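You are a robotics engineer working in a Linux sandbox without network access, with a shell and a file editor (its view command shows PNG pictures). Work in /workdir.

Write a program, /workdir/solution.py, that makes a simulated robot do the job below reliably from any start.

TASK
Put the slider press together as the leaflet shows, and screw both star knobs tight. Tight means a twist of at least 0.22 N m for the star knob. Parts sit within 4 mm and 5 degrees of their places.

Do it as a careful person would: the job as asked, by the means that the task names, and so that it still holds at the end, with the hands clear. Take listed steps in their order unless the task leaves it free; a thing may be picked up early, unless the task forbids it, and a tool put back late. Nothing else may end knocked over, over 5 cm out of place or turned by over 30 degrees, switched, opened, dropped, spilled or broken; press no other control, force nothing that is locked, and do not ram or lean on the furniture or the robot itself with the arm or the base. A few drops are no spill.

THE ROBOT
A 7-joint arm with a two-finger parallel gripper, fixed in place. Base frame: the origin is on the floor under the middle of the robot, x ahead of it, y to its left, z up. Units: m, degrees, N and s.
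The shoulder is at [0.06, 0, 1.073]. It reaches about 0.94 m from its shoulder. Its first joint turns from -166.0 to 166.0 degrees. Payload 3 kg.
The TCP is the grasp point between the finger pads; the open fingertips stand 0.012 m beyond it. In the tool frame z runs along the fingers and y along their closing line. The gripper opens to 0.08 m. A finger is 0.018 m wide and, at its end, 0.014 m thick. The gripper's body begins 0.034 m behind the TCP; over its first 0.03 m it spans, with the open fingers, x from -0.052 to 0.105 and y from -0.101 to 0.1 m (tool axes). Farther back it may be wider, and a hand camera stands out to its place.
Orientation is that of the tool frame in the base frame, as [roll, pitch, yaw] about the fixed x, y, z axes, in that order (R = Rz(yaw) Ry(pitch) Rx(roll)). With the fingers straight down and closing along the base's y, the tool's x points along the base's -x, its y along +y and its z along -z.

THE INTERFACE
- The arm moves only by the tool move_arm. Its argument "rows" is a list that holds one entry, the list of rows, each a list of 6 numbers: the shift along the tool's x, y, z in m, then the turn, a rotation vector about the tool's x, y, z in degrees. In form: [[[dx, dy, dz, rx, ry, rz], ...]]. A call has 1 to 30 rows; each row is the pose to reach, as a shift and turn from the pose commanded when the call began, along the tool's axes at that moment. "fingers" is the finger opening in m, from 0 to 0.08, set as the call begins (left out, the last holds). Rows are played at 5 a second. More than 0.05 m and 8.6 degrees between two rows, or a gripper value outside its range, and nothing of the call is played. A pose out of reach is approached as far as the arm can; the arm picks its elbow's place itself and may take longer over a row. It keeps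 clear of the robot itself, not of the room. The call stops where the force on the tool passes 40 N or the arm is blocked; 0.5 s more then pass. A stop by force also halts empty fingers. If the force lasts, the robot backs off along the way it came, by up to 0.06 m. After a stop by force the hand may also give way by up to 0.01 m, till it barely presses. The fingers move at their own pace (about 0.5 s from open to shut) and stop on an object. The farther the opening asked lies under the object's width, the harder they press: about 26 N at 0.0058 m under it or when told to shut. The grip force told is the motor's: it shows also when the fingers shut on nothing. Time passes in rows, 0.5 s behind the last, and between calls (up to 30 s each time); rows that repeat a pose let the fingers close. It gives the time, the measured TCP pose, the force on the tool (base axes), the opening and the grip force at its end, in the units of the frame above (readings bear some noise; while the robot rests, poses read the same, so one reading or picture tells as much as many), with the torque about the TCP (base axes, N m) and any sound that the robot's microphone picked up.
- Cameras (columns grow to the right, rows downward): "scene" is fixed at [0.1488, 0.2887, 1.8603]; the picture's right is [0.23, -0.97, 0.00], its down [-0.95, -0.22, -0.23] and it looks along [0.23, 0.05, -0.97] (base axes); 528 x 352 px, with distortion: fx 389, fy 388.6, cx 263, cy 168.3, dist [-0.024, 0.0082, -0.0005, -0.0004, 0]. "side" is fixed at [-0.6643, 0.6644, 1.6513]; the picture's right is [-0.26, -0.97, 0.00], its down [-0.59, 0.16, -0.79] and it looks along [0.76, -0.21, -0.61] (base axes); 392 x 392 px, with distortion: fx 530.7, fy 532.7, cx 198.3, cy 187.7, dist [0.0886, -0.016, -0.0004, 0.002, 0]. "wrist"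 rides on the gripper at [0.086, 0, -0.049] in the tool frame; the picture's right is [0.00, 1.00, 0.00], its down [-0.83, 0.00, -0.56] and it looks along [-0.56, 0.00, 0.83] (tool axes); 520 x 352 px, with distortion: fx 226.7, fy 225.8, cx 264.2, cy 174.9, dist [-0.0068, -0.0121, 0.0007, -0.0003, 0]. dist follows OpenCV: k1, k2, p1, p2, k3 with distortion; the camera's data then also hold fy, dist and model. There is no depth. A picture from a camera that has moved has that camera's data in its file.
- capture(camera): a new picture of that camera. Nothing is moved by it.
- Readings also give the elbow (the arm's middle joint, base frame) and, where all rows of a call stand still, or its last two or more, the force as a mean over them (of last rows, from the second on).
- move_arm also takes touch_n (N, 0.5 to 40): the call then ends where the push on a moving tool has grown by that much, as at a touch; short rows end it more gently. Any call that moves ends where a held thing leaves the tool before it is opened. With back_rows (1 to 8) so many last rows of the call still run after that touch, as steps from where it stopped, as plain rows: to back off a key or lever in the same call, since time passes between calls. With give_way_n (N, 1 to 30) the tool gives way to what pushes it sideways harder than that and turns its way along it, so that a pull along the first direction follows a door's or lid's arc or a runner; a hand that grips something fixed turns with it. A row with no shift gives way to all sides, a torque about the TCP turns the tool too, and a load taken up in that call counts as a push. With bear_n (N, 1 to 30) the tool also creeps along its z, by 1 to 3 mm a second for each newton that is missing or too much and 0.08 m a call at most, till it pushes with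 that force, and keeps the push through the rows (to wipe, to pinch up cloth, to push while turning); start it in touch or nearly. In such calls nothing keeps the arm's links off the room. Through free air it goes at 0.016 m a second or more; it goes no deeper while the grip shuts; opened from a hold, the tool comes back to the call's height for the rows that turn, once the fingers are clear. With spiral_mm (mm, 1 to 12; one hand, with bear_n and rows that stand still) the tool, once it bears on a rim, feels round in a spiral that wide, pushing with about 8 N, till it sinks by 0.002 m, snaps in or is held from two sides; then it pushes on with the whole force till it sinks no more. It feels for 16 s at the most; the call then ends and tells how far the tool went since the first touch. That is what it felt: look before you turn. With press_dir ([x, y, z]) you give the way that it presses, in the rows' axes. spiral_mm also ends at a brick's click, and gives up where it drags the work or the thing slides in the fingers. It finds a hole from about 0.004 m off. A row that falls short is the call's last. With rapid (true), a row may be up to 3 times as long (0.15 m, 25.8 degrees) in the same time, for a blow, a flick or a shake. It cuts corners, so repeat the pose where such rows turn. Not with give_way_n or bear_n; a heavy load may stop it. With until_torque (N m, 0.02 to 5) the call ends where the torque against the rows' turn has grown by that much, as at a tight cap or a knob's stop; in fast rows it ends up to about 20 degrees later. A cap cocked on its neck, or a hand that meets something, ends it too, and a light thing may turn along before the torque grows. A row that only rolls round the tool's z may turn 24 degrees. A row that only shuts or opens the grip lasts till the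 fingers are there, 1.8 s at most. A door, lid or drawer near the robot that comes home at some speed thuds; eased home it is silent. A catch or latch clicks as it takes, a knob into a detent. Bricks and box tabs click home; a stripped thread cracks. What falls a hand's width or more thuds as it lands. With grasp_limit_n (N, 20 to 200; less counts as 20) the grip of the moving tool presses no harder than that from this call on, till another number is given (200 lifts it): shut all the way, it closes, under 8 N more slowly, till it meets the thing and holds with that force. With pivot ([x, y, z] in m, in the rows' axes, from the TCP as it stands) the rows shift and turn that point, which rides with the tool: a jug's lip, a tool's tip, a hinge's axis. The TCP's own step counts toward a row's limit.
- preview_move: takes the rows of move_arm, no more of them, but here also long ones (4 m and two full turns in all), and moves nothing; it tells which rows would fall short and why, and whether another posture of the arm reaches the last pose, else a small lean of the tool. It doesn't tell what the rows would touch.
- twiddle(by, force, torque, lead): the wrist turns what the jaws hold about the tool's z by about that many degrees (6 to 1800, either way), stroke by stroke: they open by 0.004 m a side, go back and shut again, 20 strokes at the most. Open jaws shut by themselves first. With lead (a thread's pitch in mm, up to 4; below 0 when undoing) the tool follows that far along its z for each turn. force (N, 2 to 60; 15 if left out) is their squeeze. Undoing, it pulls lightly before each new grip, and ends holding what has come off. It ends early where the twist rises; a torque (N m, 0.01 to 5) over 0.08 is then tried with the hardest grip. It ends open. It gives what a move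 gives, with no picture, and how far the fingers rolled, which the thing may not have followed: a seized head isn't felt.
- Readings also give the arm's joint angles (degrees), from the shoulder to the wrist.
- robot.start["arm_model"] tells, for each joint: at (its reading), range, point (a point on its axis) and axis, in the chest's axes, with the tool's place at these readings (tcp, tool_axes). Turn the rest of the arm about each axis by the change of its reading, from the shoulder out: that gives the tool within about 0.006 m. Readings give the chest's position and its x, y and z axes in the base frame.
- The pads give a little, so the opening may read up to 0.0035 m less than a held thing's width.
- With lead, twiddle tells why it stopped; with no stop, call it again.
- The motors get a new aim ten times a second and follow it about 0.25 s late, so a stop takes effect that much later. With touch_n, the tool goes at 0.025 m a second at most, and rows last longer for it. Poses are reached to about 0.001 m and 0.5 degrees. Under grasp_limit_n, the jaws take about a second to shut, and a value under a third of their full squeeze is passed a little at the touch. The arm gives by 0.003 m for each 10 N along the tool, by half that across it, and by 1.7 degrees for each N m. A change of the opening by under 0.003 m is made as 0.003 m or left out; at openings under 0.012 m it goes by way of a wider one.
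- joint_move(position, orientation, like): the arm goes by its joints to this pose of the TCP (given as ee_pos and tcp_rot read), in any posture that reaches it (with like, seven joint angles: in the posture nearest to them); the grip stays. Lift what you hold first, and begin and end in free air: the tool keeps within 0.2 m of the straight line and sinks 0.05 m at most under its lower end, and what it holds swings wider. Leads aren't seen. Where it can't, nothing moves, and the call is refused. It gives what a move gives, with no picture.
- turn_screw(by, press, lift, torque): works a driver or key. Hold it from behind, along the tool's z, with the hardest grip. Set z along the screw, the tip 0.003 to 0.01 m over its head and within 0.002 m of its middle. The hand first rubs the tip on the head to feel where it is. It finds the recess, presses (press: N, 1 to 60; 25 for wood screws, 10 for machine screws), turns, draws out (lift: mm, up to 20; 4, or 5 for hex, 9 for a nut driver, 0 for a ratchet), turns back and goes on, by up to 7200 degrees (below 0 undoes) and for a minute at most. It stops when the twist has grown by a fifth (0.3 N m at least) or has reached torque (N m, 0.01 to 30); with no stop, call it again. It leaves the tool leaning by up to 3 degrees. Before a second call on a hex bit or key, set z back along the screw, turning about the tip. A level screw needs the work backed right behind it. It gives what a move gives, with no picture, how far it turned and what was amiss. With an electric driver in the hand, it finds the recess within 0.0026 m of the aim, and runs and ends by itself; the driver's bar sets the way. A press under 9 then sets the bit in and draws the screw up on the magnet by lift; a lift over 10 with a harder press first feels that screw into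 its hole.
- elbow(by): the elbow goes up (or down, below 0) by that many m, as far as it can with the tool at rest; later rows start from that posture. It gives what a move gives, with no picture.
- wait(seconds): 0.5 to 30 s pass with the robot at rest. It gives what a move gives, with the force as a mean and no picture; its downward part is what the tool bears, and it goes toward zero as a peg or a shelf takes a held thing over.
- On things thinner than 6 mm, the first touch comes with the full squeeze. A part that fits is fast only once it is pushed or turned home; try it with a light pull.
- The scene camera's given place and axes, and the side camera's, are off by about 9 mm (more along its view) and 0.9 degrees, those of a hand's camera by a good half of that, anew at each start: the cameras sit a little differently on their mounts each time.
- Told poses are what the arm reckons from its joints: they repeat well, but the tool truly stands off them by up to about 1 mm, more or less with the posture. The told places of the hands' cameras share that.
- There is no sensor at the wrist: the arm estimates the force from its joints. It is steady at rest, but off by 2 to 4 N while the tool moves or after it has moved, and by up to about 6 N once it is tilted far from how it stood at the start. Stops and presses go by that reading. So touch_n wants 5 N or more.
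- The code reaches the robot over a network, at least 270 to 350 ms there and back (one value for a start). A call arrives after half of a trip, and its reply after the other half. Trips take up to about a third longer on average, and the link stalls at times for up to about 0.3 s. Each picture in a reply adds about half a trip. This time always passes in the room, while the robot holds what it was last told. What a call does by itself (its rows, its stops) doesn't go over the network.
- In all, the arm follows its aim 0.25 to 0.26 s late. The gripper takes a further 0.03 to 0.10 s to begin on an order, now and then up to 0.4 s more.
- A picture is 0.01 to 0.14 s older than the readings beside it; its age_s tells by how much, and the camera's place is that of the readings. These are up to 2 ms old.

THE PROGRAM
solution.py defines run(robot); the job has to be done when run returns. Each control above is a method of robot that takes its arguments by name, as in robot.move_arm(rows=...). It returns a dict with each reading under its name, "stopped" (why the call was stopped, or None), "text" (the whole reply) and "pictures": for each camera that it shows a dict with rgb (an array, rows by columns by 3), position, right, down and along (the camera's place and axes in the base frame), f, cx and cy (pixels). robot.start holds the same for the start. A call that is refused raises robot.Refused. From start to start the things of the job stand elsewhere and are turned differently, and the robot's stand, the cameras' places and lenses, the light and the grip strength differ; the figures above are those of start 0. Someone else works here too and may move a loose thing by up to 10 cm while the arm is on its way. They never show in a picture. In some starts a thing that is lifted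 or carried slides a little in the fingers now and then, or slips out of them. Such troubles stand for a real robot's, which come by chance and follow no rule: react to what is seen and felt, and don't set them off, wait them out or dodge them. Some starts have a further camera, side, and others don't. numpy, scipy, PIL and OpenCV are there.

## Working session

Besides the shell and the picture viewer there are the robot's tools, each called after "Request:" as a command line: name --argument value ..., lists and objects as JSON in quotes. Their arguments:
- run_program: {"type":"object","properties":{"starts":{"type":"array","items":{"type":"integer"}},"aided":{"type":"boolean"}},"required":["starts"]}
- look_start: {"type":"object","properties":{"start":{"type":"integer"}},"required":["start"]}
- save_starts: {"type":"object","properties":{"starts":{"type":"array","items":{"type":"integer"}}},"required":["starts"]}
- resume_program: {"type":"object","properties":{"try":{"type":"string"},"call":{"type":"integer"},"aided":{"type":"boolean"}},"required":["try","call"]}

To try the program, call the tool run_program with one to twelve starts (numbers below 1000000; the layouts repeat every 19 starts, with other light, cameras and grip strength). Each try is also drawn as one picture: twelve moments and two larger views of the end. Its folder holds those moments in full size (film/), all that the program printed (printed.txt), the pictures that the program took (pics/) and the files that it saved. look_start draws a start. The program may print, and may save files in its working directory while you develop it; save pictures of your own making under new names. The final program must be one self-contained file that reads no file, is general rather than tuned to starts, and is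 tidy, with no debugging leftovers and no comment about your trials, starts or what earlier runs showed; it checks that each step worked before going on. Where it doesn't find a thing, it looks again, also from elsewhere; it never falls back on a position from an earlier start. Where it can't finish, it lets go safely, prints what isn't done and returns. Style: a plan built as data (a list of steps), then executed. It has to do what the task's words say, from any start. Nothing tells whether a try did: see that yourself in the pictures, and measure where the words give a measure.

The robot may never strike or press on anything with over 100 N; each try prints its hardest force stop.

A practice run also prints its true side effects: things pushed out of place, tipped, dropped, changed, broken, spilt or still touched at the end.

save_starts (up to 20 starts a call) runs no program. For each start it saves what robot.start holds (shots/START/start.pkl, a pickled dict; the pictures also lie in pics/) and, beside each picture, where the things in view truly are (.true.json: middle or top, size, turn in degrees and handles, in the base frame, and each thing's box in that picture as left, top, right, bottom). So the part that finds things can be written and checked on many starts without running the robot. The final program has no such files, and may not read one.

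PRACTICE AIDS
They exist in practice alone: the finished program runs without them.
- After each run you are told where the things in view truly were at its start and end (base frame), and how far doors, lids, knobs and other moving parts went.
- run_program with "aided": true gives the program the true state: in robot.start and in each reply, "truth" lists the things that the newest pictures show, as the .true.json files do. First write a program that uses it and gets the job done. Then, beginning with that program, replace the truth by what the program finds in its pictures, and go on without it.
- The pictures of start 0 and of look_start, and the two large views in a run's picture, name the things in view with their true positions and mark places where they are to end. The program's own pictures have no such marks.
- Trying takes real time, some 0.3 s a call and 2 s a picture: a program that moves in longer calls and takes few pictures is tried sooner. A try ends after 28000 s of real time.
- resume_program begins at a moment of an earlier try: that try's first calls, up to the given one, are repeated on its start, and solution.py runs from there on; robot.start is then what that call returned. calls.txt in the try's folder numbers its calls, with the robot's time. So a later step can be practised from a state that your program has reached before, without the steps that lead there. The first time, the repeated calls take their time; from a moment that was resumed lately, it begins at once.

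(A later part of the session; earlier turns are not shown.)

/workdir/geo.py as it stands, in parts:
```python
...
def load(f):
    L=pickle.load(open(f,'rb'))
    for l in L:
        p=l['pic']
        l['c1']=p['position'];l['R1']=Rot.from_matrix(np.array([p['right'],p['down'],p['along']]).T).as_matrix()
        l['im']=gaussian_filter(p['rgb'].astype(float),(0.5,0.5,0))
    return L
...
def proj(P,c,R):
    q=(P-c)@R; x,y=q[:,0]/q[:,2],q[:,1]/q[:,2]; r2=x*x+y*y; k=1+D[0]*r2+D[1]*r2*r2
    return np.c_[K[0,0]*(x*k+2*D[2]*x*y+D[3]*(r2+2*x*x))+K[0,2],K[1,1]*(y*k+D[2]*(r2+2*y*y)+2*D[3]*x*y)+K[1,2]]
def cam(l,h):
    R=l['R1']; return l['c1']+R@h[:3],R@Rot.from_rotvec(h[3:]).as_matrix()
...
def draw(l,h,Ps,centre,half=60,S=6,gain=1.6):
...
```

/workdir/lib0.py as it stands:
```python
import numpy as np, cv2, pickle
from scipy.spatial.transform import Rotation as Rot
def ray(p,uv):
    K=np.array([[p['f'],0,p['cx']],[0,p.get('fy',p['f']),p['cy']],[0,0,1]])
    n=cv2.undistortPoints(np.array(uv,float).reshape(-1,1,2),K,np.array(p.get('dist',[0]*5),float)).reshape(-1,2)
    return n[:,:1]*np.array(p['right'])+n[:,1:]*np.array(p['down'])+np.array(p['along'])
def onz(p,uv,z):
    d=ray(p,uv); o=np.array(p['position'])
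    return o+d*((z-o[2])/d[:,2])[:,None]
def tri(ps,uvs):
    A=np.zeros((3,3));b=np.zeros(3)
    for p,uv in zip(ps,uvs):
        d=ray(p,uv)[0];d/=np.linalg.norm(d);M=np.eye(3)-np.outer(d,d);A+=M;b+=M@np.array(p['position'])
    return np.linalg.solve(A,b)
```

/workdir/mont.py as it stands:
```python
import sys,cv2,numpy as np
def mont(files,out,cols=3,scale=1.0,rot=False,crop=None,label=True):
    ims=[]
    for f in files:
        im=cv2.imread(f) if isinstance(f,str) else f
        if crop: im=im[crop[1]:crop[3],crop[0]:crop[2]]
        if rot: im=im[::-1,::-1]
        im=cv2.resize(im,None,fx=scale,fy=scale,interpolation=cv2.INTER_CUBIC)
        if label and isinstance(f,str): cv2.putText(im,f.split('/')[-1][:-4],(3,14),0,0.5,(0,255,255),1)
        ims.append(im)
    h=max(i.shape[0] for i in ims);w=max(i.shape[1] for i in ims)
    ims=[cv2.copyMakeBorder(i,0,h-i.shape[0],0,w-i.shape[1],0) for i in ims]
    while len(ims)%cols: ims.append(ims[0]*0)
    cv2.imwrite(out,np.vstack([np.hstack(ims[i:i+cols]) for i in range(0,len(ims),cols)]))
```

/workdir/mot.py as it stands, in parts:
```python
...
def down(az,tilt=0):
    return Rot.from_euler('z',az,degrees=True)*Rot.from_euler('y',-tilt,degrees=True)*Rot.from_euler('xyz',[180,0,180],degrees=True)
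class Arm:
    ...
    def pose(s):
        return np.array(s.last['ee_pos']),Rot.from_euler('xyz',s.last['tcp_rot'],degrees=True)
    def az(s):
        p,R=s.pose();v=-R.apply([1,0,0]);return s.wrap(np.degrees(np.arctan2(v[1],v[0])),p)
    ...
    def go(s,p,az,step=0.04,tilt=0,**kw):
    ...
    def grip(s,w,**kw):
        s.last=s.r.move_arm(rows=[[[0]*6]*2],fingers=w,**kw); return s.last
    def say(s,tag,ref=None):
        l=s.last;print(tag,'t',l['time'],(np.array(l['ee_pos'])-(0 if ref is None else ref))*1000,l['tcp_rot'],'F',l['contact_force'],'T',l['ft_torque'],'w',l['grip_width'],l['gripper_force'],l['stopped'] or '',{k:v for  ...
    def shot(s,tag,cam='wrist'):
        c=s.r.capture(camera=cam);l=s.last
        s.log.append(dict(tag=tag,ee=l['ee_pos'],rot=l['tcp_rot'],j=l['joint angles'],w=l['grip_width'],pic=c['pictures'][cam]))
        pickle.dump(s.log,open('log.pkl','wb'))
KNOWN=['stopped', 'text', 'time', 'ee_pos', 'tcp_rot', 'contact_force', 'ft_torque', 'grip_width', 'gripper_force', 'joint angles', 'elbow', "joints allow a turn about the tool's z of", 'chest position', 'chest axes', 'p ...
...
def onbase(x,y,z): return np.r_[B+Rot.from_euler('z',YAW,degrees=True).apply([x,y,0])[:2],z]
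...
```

View /workdir/v/b.png

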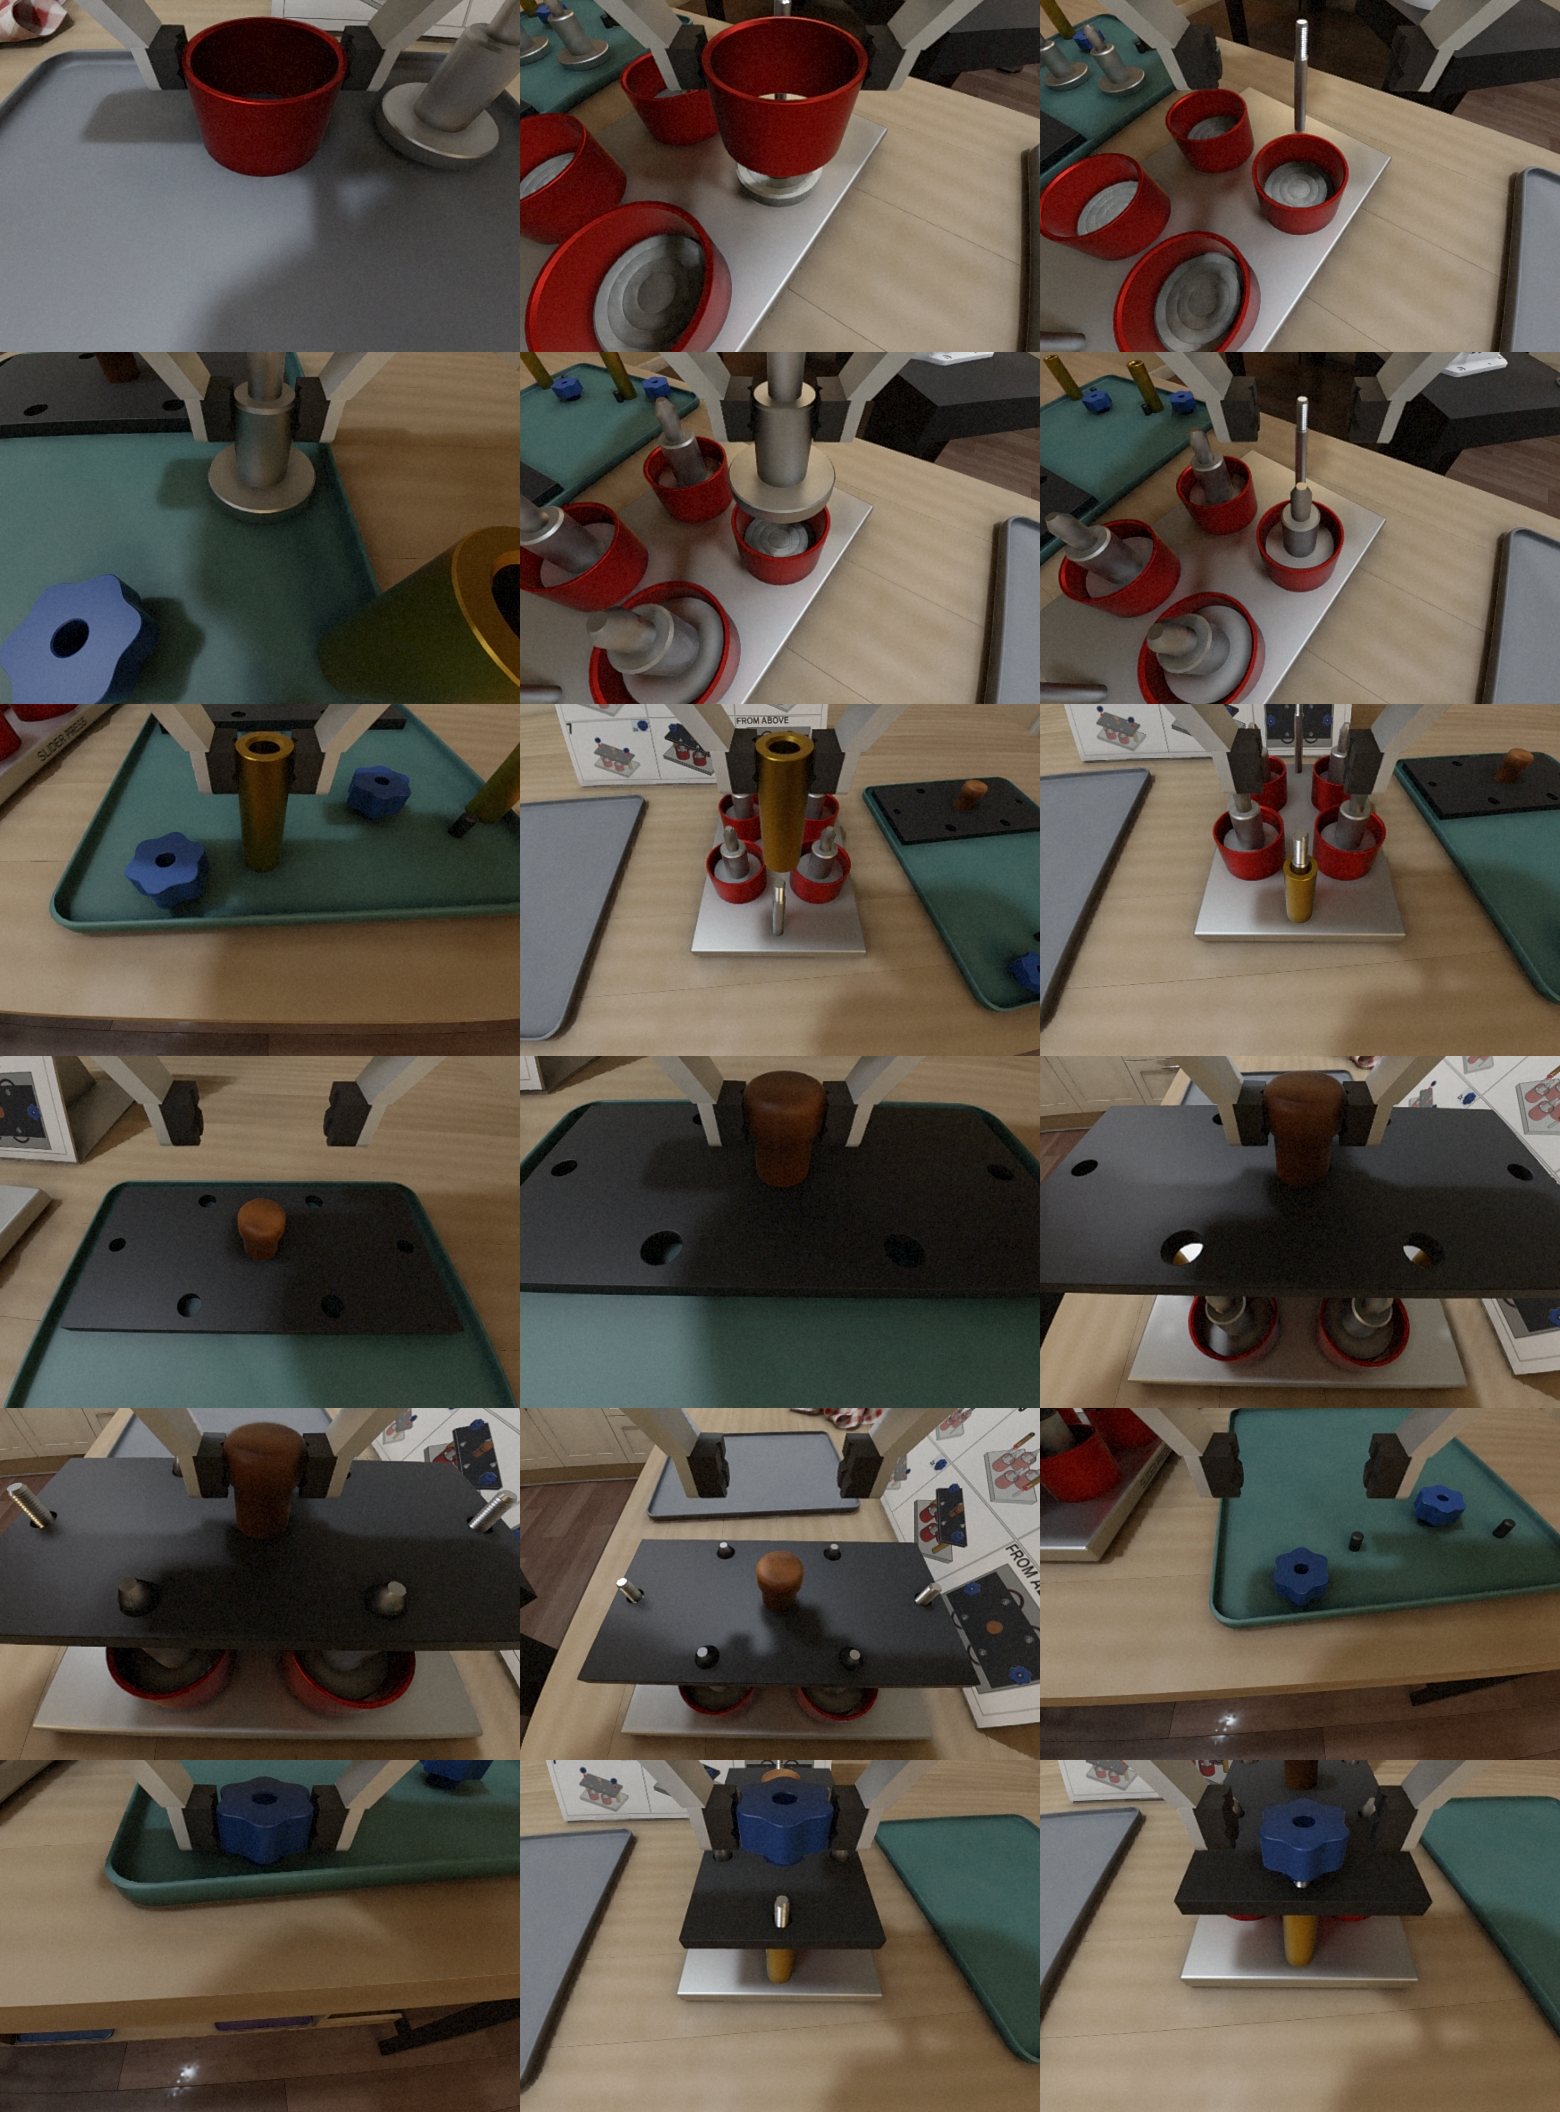

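```bash
cd /workdir; cat mot.py > solution.py; cat >> solution.py <<'EOF'
def kn(a,tag):
    c=a.r.capture(camera='wrist')
    print(tag,a.last['ee_pos'],a.last['grip_width'],a.last['ft_torque'],a.last['contact_force'],[(t['centre'],t['size'],t['yaw'],t['tilt'],t['foot_top_z']) for t in c.get('truth',[]) if 'knob' in t['name']])
def run(robot):
    a=Arm(robot)
    a.last=robot.wait(seconds=.5);kn(a,'start')
    for by in (45,45,90,180,360,720,720,720,720):
        a.last=robot.twiddle(by=by,lead=1.25,torque=0.3)
        ex={k:v for k,v in a.last.items() if k not in KNOWN+['mean force']}
        kn(a,'%d %s %s t=%s'%(by,ex,a.last['stopped'],a.last['time']))
        if len(ex)>2 or a.last['stopped']: print(a.last['text']);break
EOF
```

```text
(no output)
```

Request:
resume_program --try "006_start0" --call 346 --aided true

```text
start 0: the program ran to its end; ended at 729 s after 18 calls; force stops 0; side effects: none; picture: runs/007_start0/film.png
truly, at the start (base frame, m): press base middle [0.497, 0.385, 0.793], turned -140.0 degrees; floor disc middle [0.072, 0.673, 0.746], turned 72.0 degrees; mould ring middle [0.19, 0.668, 0.763], turned -45.0 degrees; patty punch middle [0.38, 0.623, 0.778], turned -45.0 degrees; floor disc middle [0.235, 0.479, 0.75], turned -45.0 degrees; mould ring middle [0.308, 0.551, 0.763], turned -45.0 degrees; patty punch middle [0.601, 0.183, 0.778], turned -117.0 degrees; floor disc middle [0.261, 0.619, 0.75], turned 19.0 degrees; mould ring middle [0.262, 0.74, 0.763], turned -45.0 degrees; patty punch middle [0.675, 0.15, 0.778], turned -42.0 degrees; floor disc middle [0.141, 0.594, 0.75], turned 69.0 degrees; mould ring middle [0.321, 0.682, 0.763], turned -45.0 degrees; patty punch middle [0.752, 0.092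, 0.778], turned -28.0 degrees; pressure plate middle [0.75, 0.234, 0.767], turned -42.0 degrees; spacer sleeve middle [0.581, 0.093, 0.775], turned -121.0 degrees; spacer sleeve middle [0.717, 0.016, 0.775], turned 100.0 degrees
truly, at the end (base frame, m): press base middle [0.497, 0.385, 0.793], turned -140.0 degrees; floor disc middle [0.435, 0.39, 0.764], turned -167.0 degrees; mould ring middle [0.503, 0.446, 0.777], turned -111.0 degrees; patty punch middle [0.558, 0.38, 0.804], turned -14.0 degrees; floor disc middle [0.559, 0.38, 0.764], turned -23.0 degrees; mould ring middle [0.559, 0.379, 0.777], turned -37.0 degrees; patty punch middle [0.503, 0.445, 0.804], turned -158.0 degrees; floor disc middle [0.503, 0.446, 0.764], turned 18.0 degrees; mould ring middle [0.49, 0.324, 0.777], turned 4.0 degrees; patty punch middle [0.49, 0.323, 0.804], turned 98.0 degrees; floor disc middle [0.49, 0.324, 0.764], turned -164.0 degrees; mould ring middle [0.435, 0.389, 0.777], turned 166.0 degrees; patty punch middle [0.436, 0.389, 0.804], turned -178.0 degrees; pressure plate middle [0.497, 0.385, 0.843], turned 40.0 degrees; spacer sleeve middle [0.417, 0.318, 0.789], turned -118.0 degrees; spacer sleeve middle [0.576, 0.451, 0.789], turned 96.0 degrees
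start [0.4175, 0.3184, 0.8631] 0.0354 [0.02, 0.04, 0.0] [-1.7, 0.3, 1.9] []
45 {'fingers rolled': 45.0, 'strokes': 1} None t=529.3 [0.4166, 0.3194, 0.863] 0.0544 [-0.07, 0.36, -0.2] [0.3, 1.5, 1.1] []
45 {'fingers rolled': 45.0, 'strokes': 1} None t=536.1 [0.4166, 0.3184, 0.863] 0.0544 [0.2, 0.06, -0.02] [1.0, 0.0, 0.3] []
90 {'fingers rolled': 90.0, 'strokes': 2} None t=557.7 [0.4166, 0.3183, 0.8633] 0.0542 [0.02, 0.07, -0.17] [1.3, 0.6, 0.4] []
180 {'fingers rolled': 180.0, 'strokes': 2} None t=575.2 [0.4164, 0.3184, 0.8627] 0.0542 [0.02, 0.03, -0.07] [-0.7, 0.7, -0.4] []
360 {'fingers rolled': 360.0, 'strokes': 3} None t=603.1 [0.4168, 0.3179, 0.8617] 0.0542 [0.14, -0.04, -0.21] [-1.6, -0.1, 0.3] []
720 {'fingers rolled': 720.0, 'strokes': 5} None t=653.5 [0.4168, 0.3179, 0.8601] 0.0544 [-0.19, 0.1, -0.03] [0.6, 2.1, 1.0] []
720 {'fingers rolled': 720.0, 'strokes': 5} None t=705.1 [0.4168, 0.3182, 0.8571] 0.0544 [-0.03, 0.11, 0.07] [1.3, 1.9, 0.6] []
720 {'fingers rolled': 68.0, 'strokes': 3} the twist at the wrist rose to the torque asked for t=728.7 [0.4174, 0.3172, 0.8572] 0.0546 [-0.14, 0.19, 0.07] [0.7, 0.9, 1.4] []
time: 728.7
ee_pos: [0.4174, 0.3172, 0.8572]
tcp_rot: [-178.9, 1.0, -43.2]
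contact_force: [0.7, 0.9, 1.4]
mean force: [0.88, 0.75, 1.39]
ft_torque: [-0.14, 0.19, 0.07]
grip_width: 0.0546
gripper_force: 0.1
joint angles: [5.6, 13.1, 33.8, 142.2, -13.7, 26.5, -85.9]
elbow: [0.193, 0.059, 1.3649]
chest position: [0.0002, 0.0001, 1.073]
chest axes: [[1.0, 0.0, 0.0], [0.0, 1.0, 0.0], [0.0, 0.0, 1.0]]
fingers rolled: 68.0
strokes: 3
stopped: the twist at the wrist rose to the torque asked for
```

```bash
cd /workdir; ls runs/007_start0/pics | head -30; python3 -c "
from mont import *;import glob
f=sorted(glob.glob('runs/007_start0/pics/*wrist.png'))[-9:]
im=lambda f:(255*(cv2.imread(f)/255.)**0.65).astype('uint8')
mont([im(x) for x in f],'v/b.png',3,2.2,True,(140,160,380,352))
"
```

```text
394_wrist.json
394_wrist.png
397_wrist.json
397_wrist.png
399_wrist.json
399_wrist.png
402_wrist.json
402_wrist.png
404_wrist.json
404_wrist.png
407_wrist.json
407_wrist.png
410_wrist.json
410_wrist.png
413_wrist.json
413_wrist.png
415_wrist.json
415_wrist.png
```

View /workdir/v/b.png

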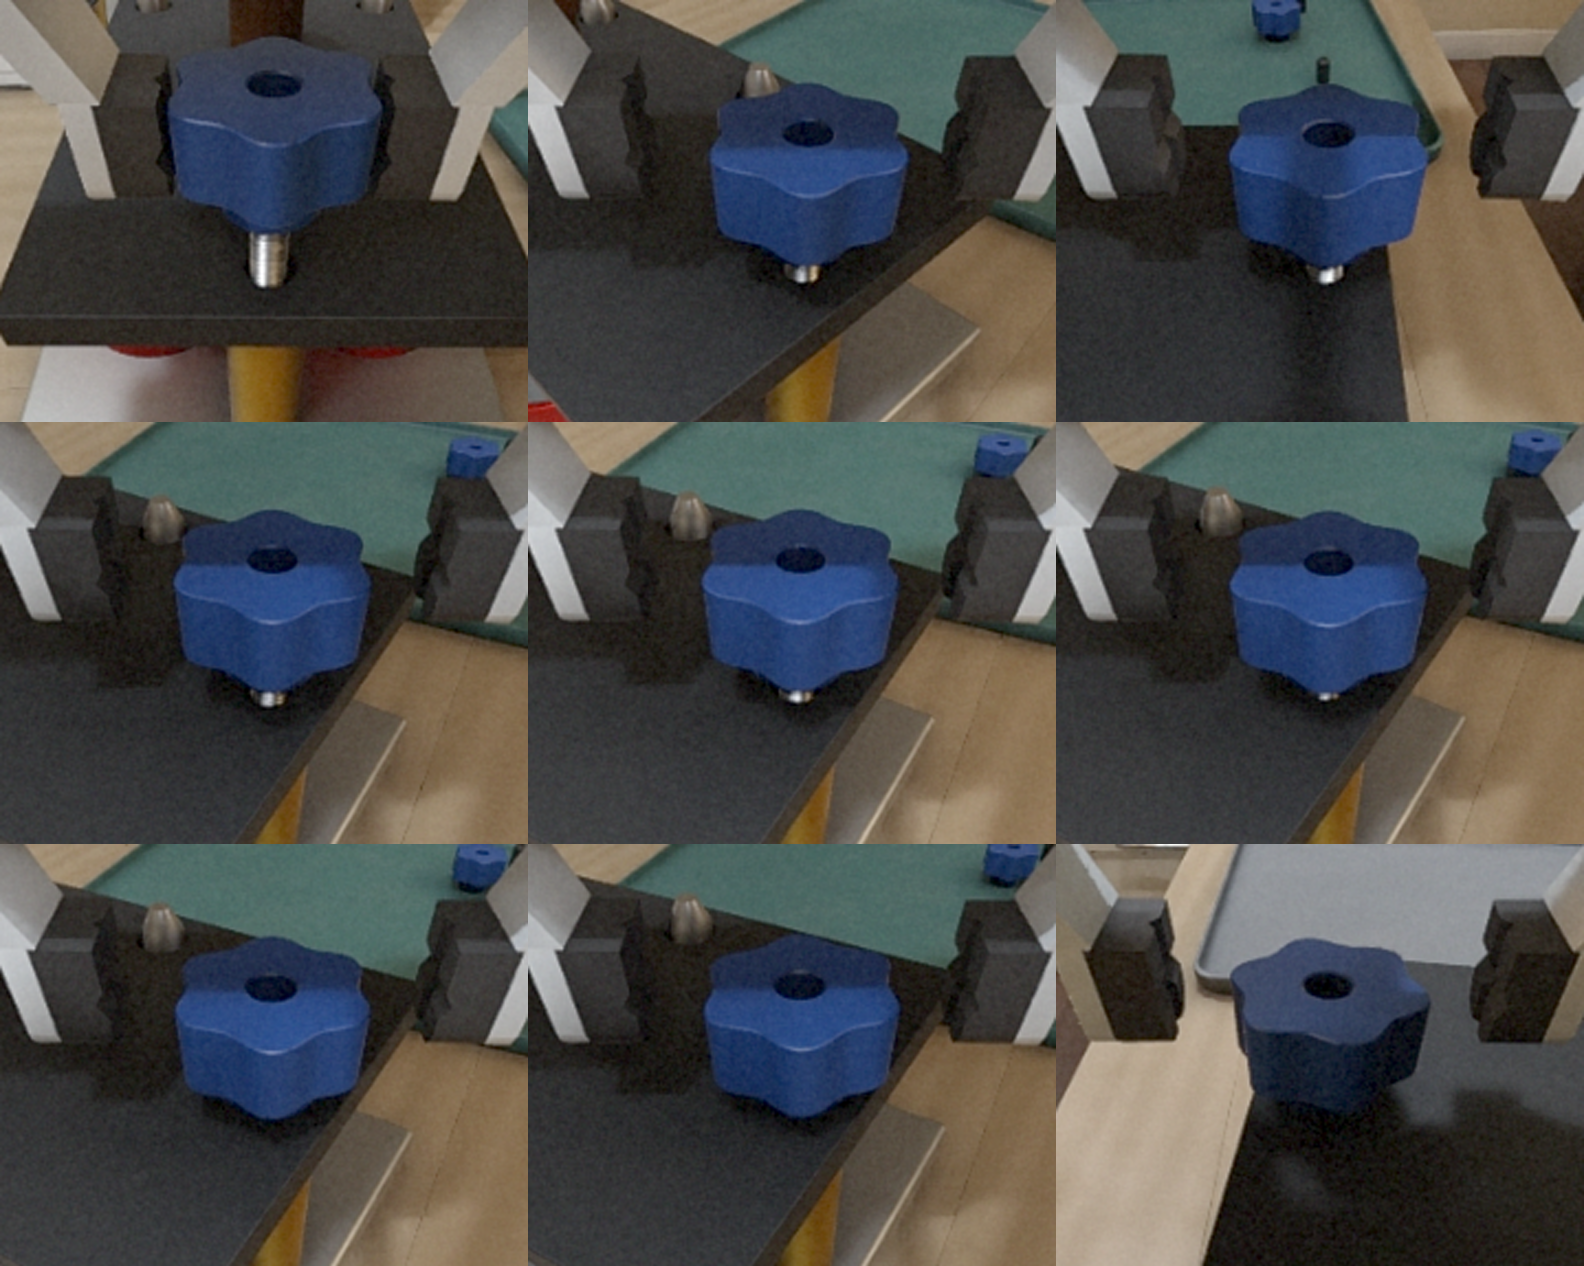

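```bash
cd /workdir; cat mot.py > solution.py; cat >> solution.py <<'EOF'
def run(robot):
    a=Arm(robot)
    a.last=robot.wait(seconds=.5)
    P=onbase(.1035,0,.848)
    a.go(P+[0,0,.01],70);a.go(P,70);a.shot('k');a.grip(0);a.say('shut',P);a.shot('k')
    for k in range(14):
        a.last=robot.move_arm(rows=[[[0,0,0,0,0,2]]*3])
        print(k,a.last['tcp_rot'],a.last['ft_torque'],a.last['contact_force'],a.last['grip_width'],a.last['stopped'],{k:v for k,v in a.last.items() if k not in KNOWN+['mean force']})
        a.shot('k')
    a.grip(0.05);a.shot('k')
EOF
```

```text
(no output)
```

Request:
resume_program --try "007_start0" --call 364 --aided true

```text
start 0: the program ran to its end; ended at 765 s after 36 calls; force stops 0; side effects: none; picture: runs/008_start0/film.png
truly, at the start (base frame, m): press base middle [0.497, 0.385, 0.793], turned -140.0 degrees; floor disc middle [0.072, 0.673, 0.746], turned 72.0 degrees; mould ring middle [0.19, 0.668, 0.763], turned -45.0 degrees; patty punch middle [0.38, 0.623, 0.778], turned -45.0 degrees; floor disc middle [0.235, 0.479, 0.75], turned -45.0 degrees; mould ring middle [0.308, 0.551, 0.763], turned -45.0 degrees; patty punch middle [0.601, 0.183, 0.778], turned -117.0 degrees; floor disc middle [0.261, 0.619, 0.75], turned 19.0 degrees; mould ring middle [0.262, 0.74, 0.763], turned -45.0 degrees; patty punch middle [0.675, 0.15, 0.778], turned -42.0 degrees; floor disc middle [0.141, 0.594, 0.75], turned 69.0 degrees; mould ring middle [0.321, 0.682, 0.763], turned -45.0 degrees; patty punch middle [0.752, 0.092, 0.778], turned -28.0 degrees; pressure plate middle [0.75, 0.234, 0.767], turned -42.0 degrees; spacer sleeve middle [0.581, 0.093, 0.775], turned -121.0 degrees; spacer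 sleeve middle [0.717, 0.016, 0.775], turned 100.0 degrees
truly, at the end (base frame, m): press base middle [0.497, 0.385, 0.793], turned -140.0 degrees; mould ring middle [0.503, 0.446, 0.777], turned -111.0 degrees; patty punch middle [0.503, 0.445, 0.804], turned -158.0 degrees; mould ring middle [0.49, 0.324, 0.777], turned 4.0 degrees; patty punch middle [0.49, 0.323, 0.804], turned 98.0 degrees; mould ring middle [0.435, 0.389, 0.777], turned 166.0 degrees; patty punch middle [0.436, 0.389, 0.804], turned -178.0 degrees; pressure plate middle [0.497, 0.385, 0.843], turned 40.0 degrees; spacer sleeve middle [0.417, 0.318, 0.789], turned -118.0 degrees; star knob middle [0.417, 0.318, 0.841], turned 58.0 degrees; star knob middle [0.663, 0.072, 0.755], turned -1.0 degrees; teal tray middle [0.687, 0.163, 0.749], turned -42.0 degrees; grey tray middle [0.249, 0.61, 0.746], turned -45.0 degrees; slider press leaflet middle [0.613, 0.658, 0.873], turned -49.0 degrees
shut t 736.2 [-0.6484 -0.86    0.3   ] [179.8, 0.2, -109.8] F [2.3, 0.9, 1.2] T [-0.17, 0.2, -0.07] w 0.035 26.1  {'mean force': [2.48, 0.8, 1.19]}
0 [179.8, 0.0, -111.2] [0.0, 0.3, 0.36] [2.3, 0.1, 1.5] 0.0352 None {}
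1 [179.8, 0.0, -113.4] [0.09, 0.59, 0.29] [2.6, 2.4, 3.1] 0.0354 None {}
2 [179.9, 0.1, -115.5] [0.01, 0.18, 0.32] [0.3, 3.2, 1.3] 0.0354 None {}
3 [179.8, -0.2, -117.5] [-0.1, 0.08, 0.13] [0.7, 3.2, 1.3] 0.0354 None {}
4 [179.8, -0.2, -119.3] [-0.1, 0.28, 0.25] [1.1, 3.2, 1.5] 0.0354 None {}
5 [179.9, 0.1, -121.4] [-0.23, 0.25, 0.08] [-0.3, 5.7, 0.9] 0.0354 None {}
6 [179.8, -0.2, -123.5] [-0.41, -0.17, 0.03] [-1.0, 2.5, 1.5] 0.0354 None {}
7 [179.8, -0.1, -125.6] [0.01, 0.3, 0.17] [-0.1, 3.7, 1.6] 0.0352 None {}
8 [179.9, -0.1, -127.6] [0.0, 0.25, -0.06] [1.7, 0.9, 0.8] 0.035 None {}
9 [180.0, -0.1, -129.8] [0.0, 0.46, 0.02] [1.0, 1.0, 1.1] 0.0348 None {}
10 [-180.0, -0.1, -131.9] [-0.34, 0.0, -0.01] [1.1, 1.7, 0.4] 0.0347 None {}
11 [179.7, -0.2, -133.7] [-0.13, 0.42, 0.36] [0.5, 1.7, 1.0] 0.0345 None {}
12 [179.7, -0.1, -135.2] [-0.33, -0.11, 0.35] [1.6, 1.7, 1.0] 0.0345 None {}
13 [179.8, -0.1, -137.3] [-0.03, 0.37, 0.4] [1.0, 1.1, 0.9] 0.0345 None {}
```

```bash
cd /workdir; cat > g4.py <<'EOF'
import g2
from g2 import *
L=load('runs/008_start0/log.pkl');g2.L=L
def star(x,c,n=72):
    a=np.arange(n)*2*np.pi/n;f=lambda a:(x[3]+x[4]*np.cos(6*(a-x[5]*100)))[:,None]*np.c_[np.cos(a),np.sin(a),0*a]
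    return x[:3]+f(a),(f(a+1e-3)-f(a))*1e5
import geo
ims=[]
for i in range(len(L)):
    c,R=cam(L[i],h);best=None
    im=L[i]['im']
    def score(ph,dx,dy,dz):
        x=np.array([.4164+dx,.3189+dy,.8525+dz,.0163,.0015,ph/100]);P,T=star(x,c);uv=proj(P,c,R);t=proj(P+T*1e-4,c,R)-uv;t/=np.linalg.norm(t,axis=1)[:,None];n=t[:,::-1]*[1,-1]
        f=lambda p:map_coordinates(im[...,2],[p[:,1],p[:,0]],order=1)
        return np.sqrt(np.abs(f(uv+n)-f(uv-n))).mean(),x
    from scipy.optimize import minimize
    r=min((minimize(lambda v:-score(v[0],*v[1:]/100)[0],[p,0,0,0],method='Nelder-Mead',options=dict(initial_simplex=np.r_[[[p,0,0,0]],[p,0,0,0]+np.eye(4)*.08])) for p in np.arange(0,1.04,.13)),key=lambda r:r.fun)
    x=score(r.x[0],*r.x[1:]/100)[1]
    print(i,L[i]['rot'][2],np.degrees(r.x[0])%60,x[:3]*1000,-r.fun)
    if i in(0,1,5,9,12,16): ims.append(draw(L[i],h,[star(x,c)[0]],x[:3],70,3,2))
mont(ims,'v/a.png',3)
EOF
python3 g4.py
```

```text
0 -109.8 32.31734141653656 [415.61 318.72 853.15] 3.5199628645117054
1 -109.8 31.53415963579299 [415.84 319.11 852.99] 3.7611605513389526
2 -111.2 31.942319171428363 [416.05 319.5  852.64] 3.5199019070653548
3 -113.4 31.530806387643317 [415.82 319.13 853.01] 3.547550468959922
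4 -115.5 31.69324528026034 [415.29 318.61 853.4 ] 3.308374855770145
5 -117.5 31.47715354092363 [415.46 318.4  853.25] 3.139371605841799
6 -119.3 29.817214873010855 [415.78 318.85 853.  ] 3.2299994128046787
7 -121.4 30.096290125831867 [415.9  318.93 852.82] 3.266352307584266
8 -123.5 30.6837105858253 [415.63 318.59 853.07] 3.3167382516845487
9 -125.6 30.276606261472434 [415.5  318.43 853.34] 3.1595287323393606
10 -127.6 31.132736250219505 [415.32 318.66 853.35] 3.3040949209733843
11 -129.8 30.842456348952464 [415.59 318.75 853.23] 3.4079064744376457
12 -131.9 30.707914749727525 [415.36 318.67 853.13] 3.563259529407167
13 -133.7 30.502398399434224 [415.54 318.62 853.3 ] 3.462009435609199
14 -135.2 30.853816998419664 [415.91 319.02 853.11] 3.5351163699212744
15 -137.3 28.940217706261414 [415.68 318.77 852.81] 3.513724221239561
16 -138.1 28.62629019588303 [415.42 318.65 853.27] 3.6466843104804596
```

View /workdir/v/a.png

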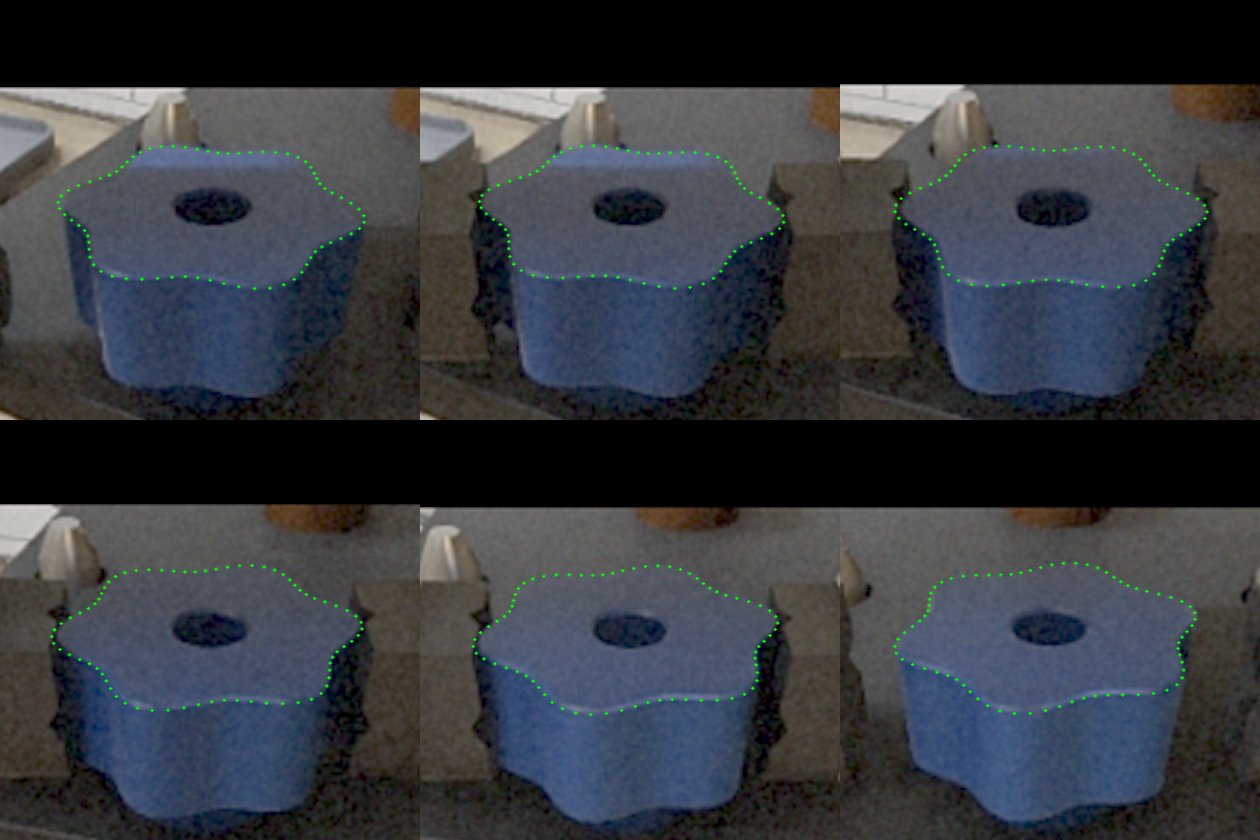

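```bash
cd /workdir; cat mot.py > solution.py; cat >> solution.py <<'EOF'
def run(robot):
    a=Arm(robot)
    a.last=robot.wait(seconds=.5)
    P=onbase(.1035,0,.848)
    a.go(P+[0,0,.03],70)
    for s in (1,-1):
        o=[]
        for k in range(8):
            a.last=robot.move_arm(rows=[[[0,0,0,0,0,2*s]]*3]);o.append(a.last['ft_torque'][2])
        print('free',s,o)
    a.go(P+[0,0,.01],70);a.go(P,70);a.shot('k')
    for tq in (0.22,0.3,0.3,0.4,0.5,0.7,1.0):
        a.last=robot.twiddle(by=60,lead=1.25,torque=tq)
        print(tq,a.last['stopped'],{k:v for k,v in a.last.items() if k not in KNOWN+['mean force']},a.last['time'],a.last['ee_pos'],a.last['tcp_rot'])
        a.go(P,70);a.go(P,70);a.shot('k')
    a.grip(0)
    for k in range(10):
        a.last=robot.move_arm(rows=[[[0,0,0,0,0,-2]]*3])
        print(k,a.last['tcp_rot'],a.last['ft_torque'],a.last['grip_width'])
    a.grip(0.05);a.shot('k')
EOF
sed -i "s#runs/008_start0#'+sys.argv[1]+'#; s#^import g2#import g2,sys#" g4.py
```

```text
(no output)
```

Request:
resume_program --try "007_start0" --call 364 --aided true

```text
start 0: the program ran to its end; ended at 867 s after 62 calls; force stops 0; side effects: none; picture: runs/009_start0/film.png
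truly, at the start (base frame, m): press base middle [0.497, 0.385, 0.793], turned -140.0 degrees; floor disc middle [0.072, 0.673, 0.746], turned 72.0 degrees; mould ring middle [0.19, 0.668, 0.763], turned -45.0 degrees; patty punch middle [0.38, 0.623, 0.778], turned -45.0 degrees; floor disc middle [0.235, 0.479, 0.75], turned -45.0 degrees; mould ring middle [0.308, 0.551, 0.763], turned -45.0 degrees; patty punch middle [0.601, 0.183, 0.778], turned -117.0 degrees; floor disc middle [0.261, 0.619, 0.75], turned 19.0 degrees; mould ring middle [0.262, 0.74, 0.763], turned -45.0 degrees; patty punch middle [0.675, 0.15, 0.778], turned -42.0 degrees; floor disc middle [0.141, 0.594, 0.75], turned 69.0 degrees; mould ring middle [0.321, 0.682, 0.763], turned -45.0 degrees; patty punch middle [0.752, 0.092, 0.778], turned -28.0 degrees; pressure plate middle [0.75, 0.234, 0.767], turned -42.0 degrees; spacer sleeve middle [0.581, 0.093, 0.775], turned -121.0 degrees; spacer sleeve middle [0.717, 0.016, 0.775], turned 100.0 degrees
truly, at the end (base frame, m): press base middle [0.496, 0.385, 0.793], turned -140.0 degrees; mould ring middle [0.503, 0.446, 0.777], turned -111.0 degrees; patty punch middle [0.558, 0.38, 0.804], turned -14.0 degrees; mould ring middle [0.559, 0.379, 0.777], turned -37.0 degrees; patty punch middle [0.503, 0.445, 0.804], turned -158.0 degrees; mould ring middle [0.49, 0.324, 0.777], turned 4.0 degrees; patty punch middle [0.49, 0.323, 0.804], turned 98.0 degrees; mould ring middle [0.435, 0.389, 0.777], turned 166.0 degrees; patty punch middle [0.435, 0.389, 0.804], turned -178.0 degrees; pressure plate middle [0.497, 0.385, 0.843], turned 40.0 degrees; spacer sleeve middle [0.416, 0.318, 0.789], turned -118.0 degrees; star knob middle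 [0.416, 0.318, 0.841], turned 74.0 degrees; star knob middle [0.663, 0.072, 0.755], turned -1.0 degrees; teal tray middle [0.687, 0.163, 0.749], turned -42.0 degrees; grey tray middle [0.249, 0.61, 0.746], turned -45.0 degrees; slider press leaflet middle [0.613, 0.658, 0.873], turned -49.0 degrees
free 1 [-0.09, -0.09, -0.02, -0.04, -0.12, -0.16, -0.15, -0.08]
free -1 [-0.09, -0.02, -0.15, -0.03, 0.03, -0.07, -0.13, -0.15]
0.22 the twist at the wrist rose to the torque asked for {'fingers rolled': 0.0, 'strokes': 2} 770.3 [0.4169, 0.3186, 0.8479] [-179.9, 0.1, -110.5]
0.3 the twist at the wrist rose to the torque asked for {'fingers rolled': 22.0, 'strokes': 2} 786.2 [0.417, 0.3184, 0.8481] [180.0, 0.0, -138.3]
0.3 the twist at the wrist rose to the torque asked for {'fingers rolled': 0.0, 'strokes': 2} 801.5 [0.417, 0.3189, 0.8478] [-179.9, 0.1, -111.4]
0.4 None {'fingers rolled': 60.0, 'strokes': 1} 811.8 [0.4179, 0.3184, 0.8479] [-180.0, 0.0, -170.0]
0.5 None {'fingers rolled': 60.0, 'strokes': 1} 823.7 [0.4169, 0.318, 0.8473] [-180.0, -0.2, -170.1]
0.7 None {'fingers rolled': 60.0, 'strokes': 1} 835.4 [0.4177, 0.3183, 0.8481] [180.0, 0.2, -170.1]
1.0 None {'fingers rolled': 60.0, 'strokes': 1} 846.1 [0.4168, 0.318, 0.8483] [180.0, 0.1, -170.0]
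0 [179.9, 0.1, -108.4] [-0.13, 0.02, -0.07] 0.0347
1 [180.0, 0.1, -106.7] [-0.03, 0.42, -0.11] 0.0345
2 [180.0, 0.1, -104.8] [-0.15, -0.03, -0.15] 0.0345
3 [-179.9, 0.1, -102.7] [0.13, 0.23, -0.16] 0.0345
4 [-180.0, 0.0, -100.7] [-0.02, -0.34, -0.23] 0.0345
5 [-180.0, 0.0, -98.7] [-0.07, 0.63, -0.18] 0.0345
6 [179.9, 0.0, -96.7] [-0.06, -0.29, -0.12] 0.0345
7 [179.9, 0.0, -94.5] [-0.27, 0.6, -0.12] 0.0345
8 [179.8, -0.1, -92.3] [0.09, -0.01, -0.07] 0.0345
9 [179.8, 0.0, -90.3] [0.11, 0.06, 0.04] 0.0345
```

```bash
cd /workdir; python3 g4.py $(ls -d runs/*|tail -1)
```

```text
0 -110.2 32.68237464991493 [415.67 318.76 853.12] 3.3679479456166246
1 -110.0 32.499640945480046 [415.7  319.11 852.87] 3.4449243733637127
2 -110.4 30.68378122044823 [415.52 318.95 852.69] 3.30809857268437
3 -109.8 31.621512749031726 [415.48 318.76 852.94] 3.326193806484582
4 -110.0 30.050804046903117 [415.63 318.78 853.17] 3.5867265659323206
5 -110.1 30.435831748799764 [415.56 319.06 852.8 ] 3.5289838810331453
6 -110.1 29.296932798017743 [415.69 318.87 852.99] 3.4107322548195538
7 -110.1 29.150694538719 [415.62 318.7  852.93] 3.588541035775282
8 -90.3 43.159136496540505 [415.63 318.33 853.02] 4.287046366426193
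```

```bash
cd /workdir
cat mot.py > solution.py; cat >> solution.py <<'EOF'
def campose(target,az,tilt,dist):
    R=down(az,tilt)
    return np.array(target)-dist*R.apply([-0.56,0,0.83])-R.apply([0.086,0,-0.049])
def run(robot):
    a=Arm(robot);T=robot.start['truth']
    get=lambda n:np.mean([t['centre'] for t in T if t['name']==n],0)[:2]
    b=get('press base');u=np.array([.707,-.707]);rad=lambda p:np.degrees(np.arctan2(p[1],p[0]-.06))
    mid=get('pressure plate')+[-.272,.145]
    p=a.pose()[0];a.go([p[0],p[1],1.03],a.az())
    for s in (.42,.21,0,-.21,-.42):
        t=np.r_[mid+u*s,.74];az=rad(t)
        a.go(campose(t,az,-8,.37),az,tilt=-8);a.last=robot.wait(seconds=.5);a.shot('survey')
    for daz,tilt,d in ((-85,0,.26),(0,-22,.27),(85,0,.26),(170,-20,.28)):
        t=np.r_[b,.758];az=rad(t)+daz
        a.go(campose(t,az,tilt,d),az,tilt=tilt);a.shot('orbit')
    t=np.r_[b,.758];az=rad(t)+100
    a.go(campose(t,az,10,.4),az,tilt=10);a.shot('end')
EOF
```

```text
(no output)
```

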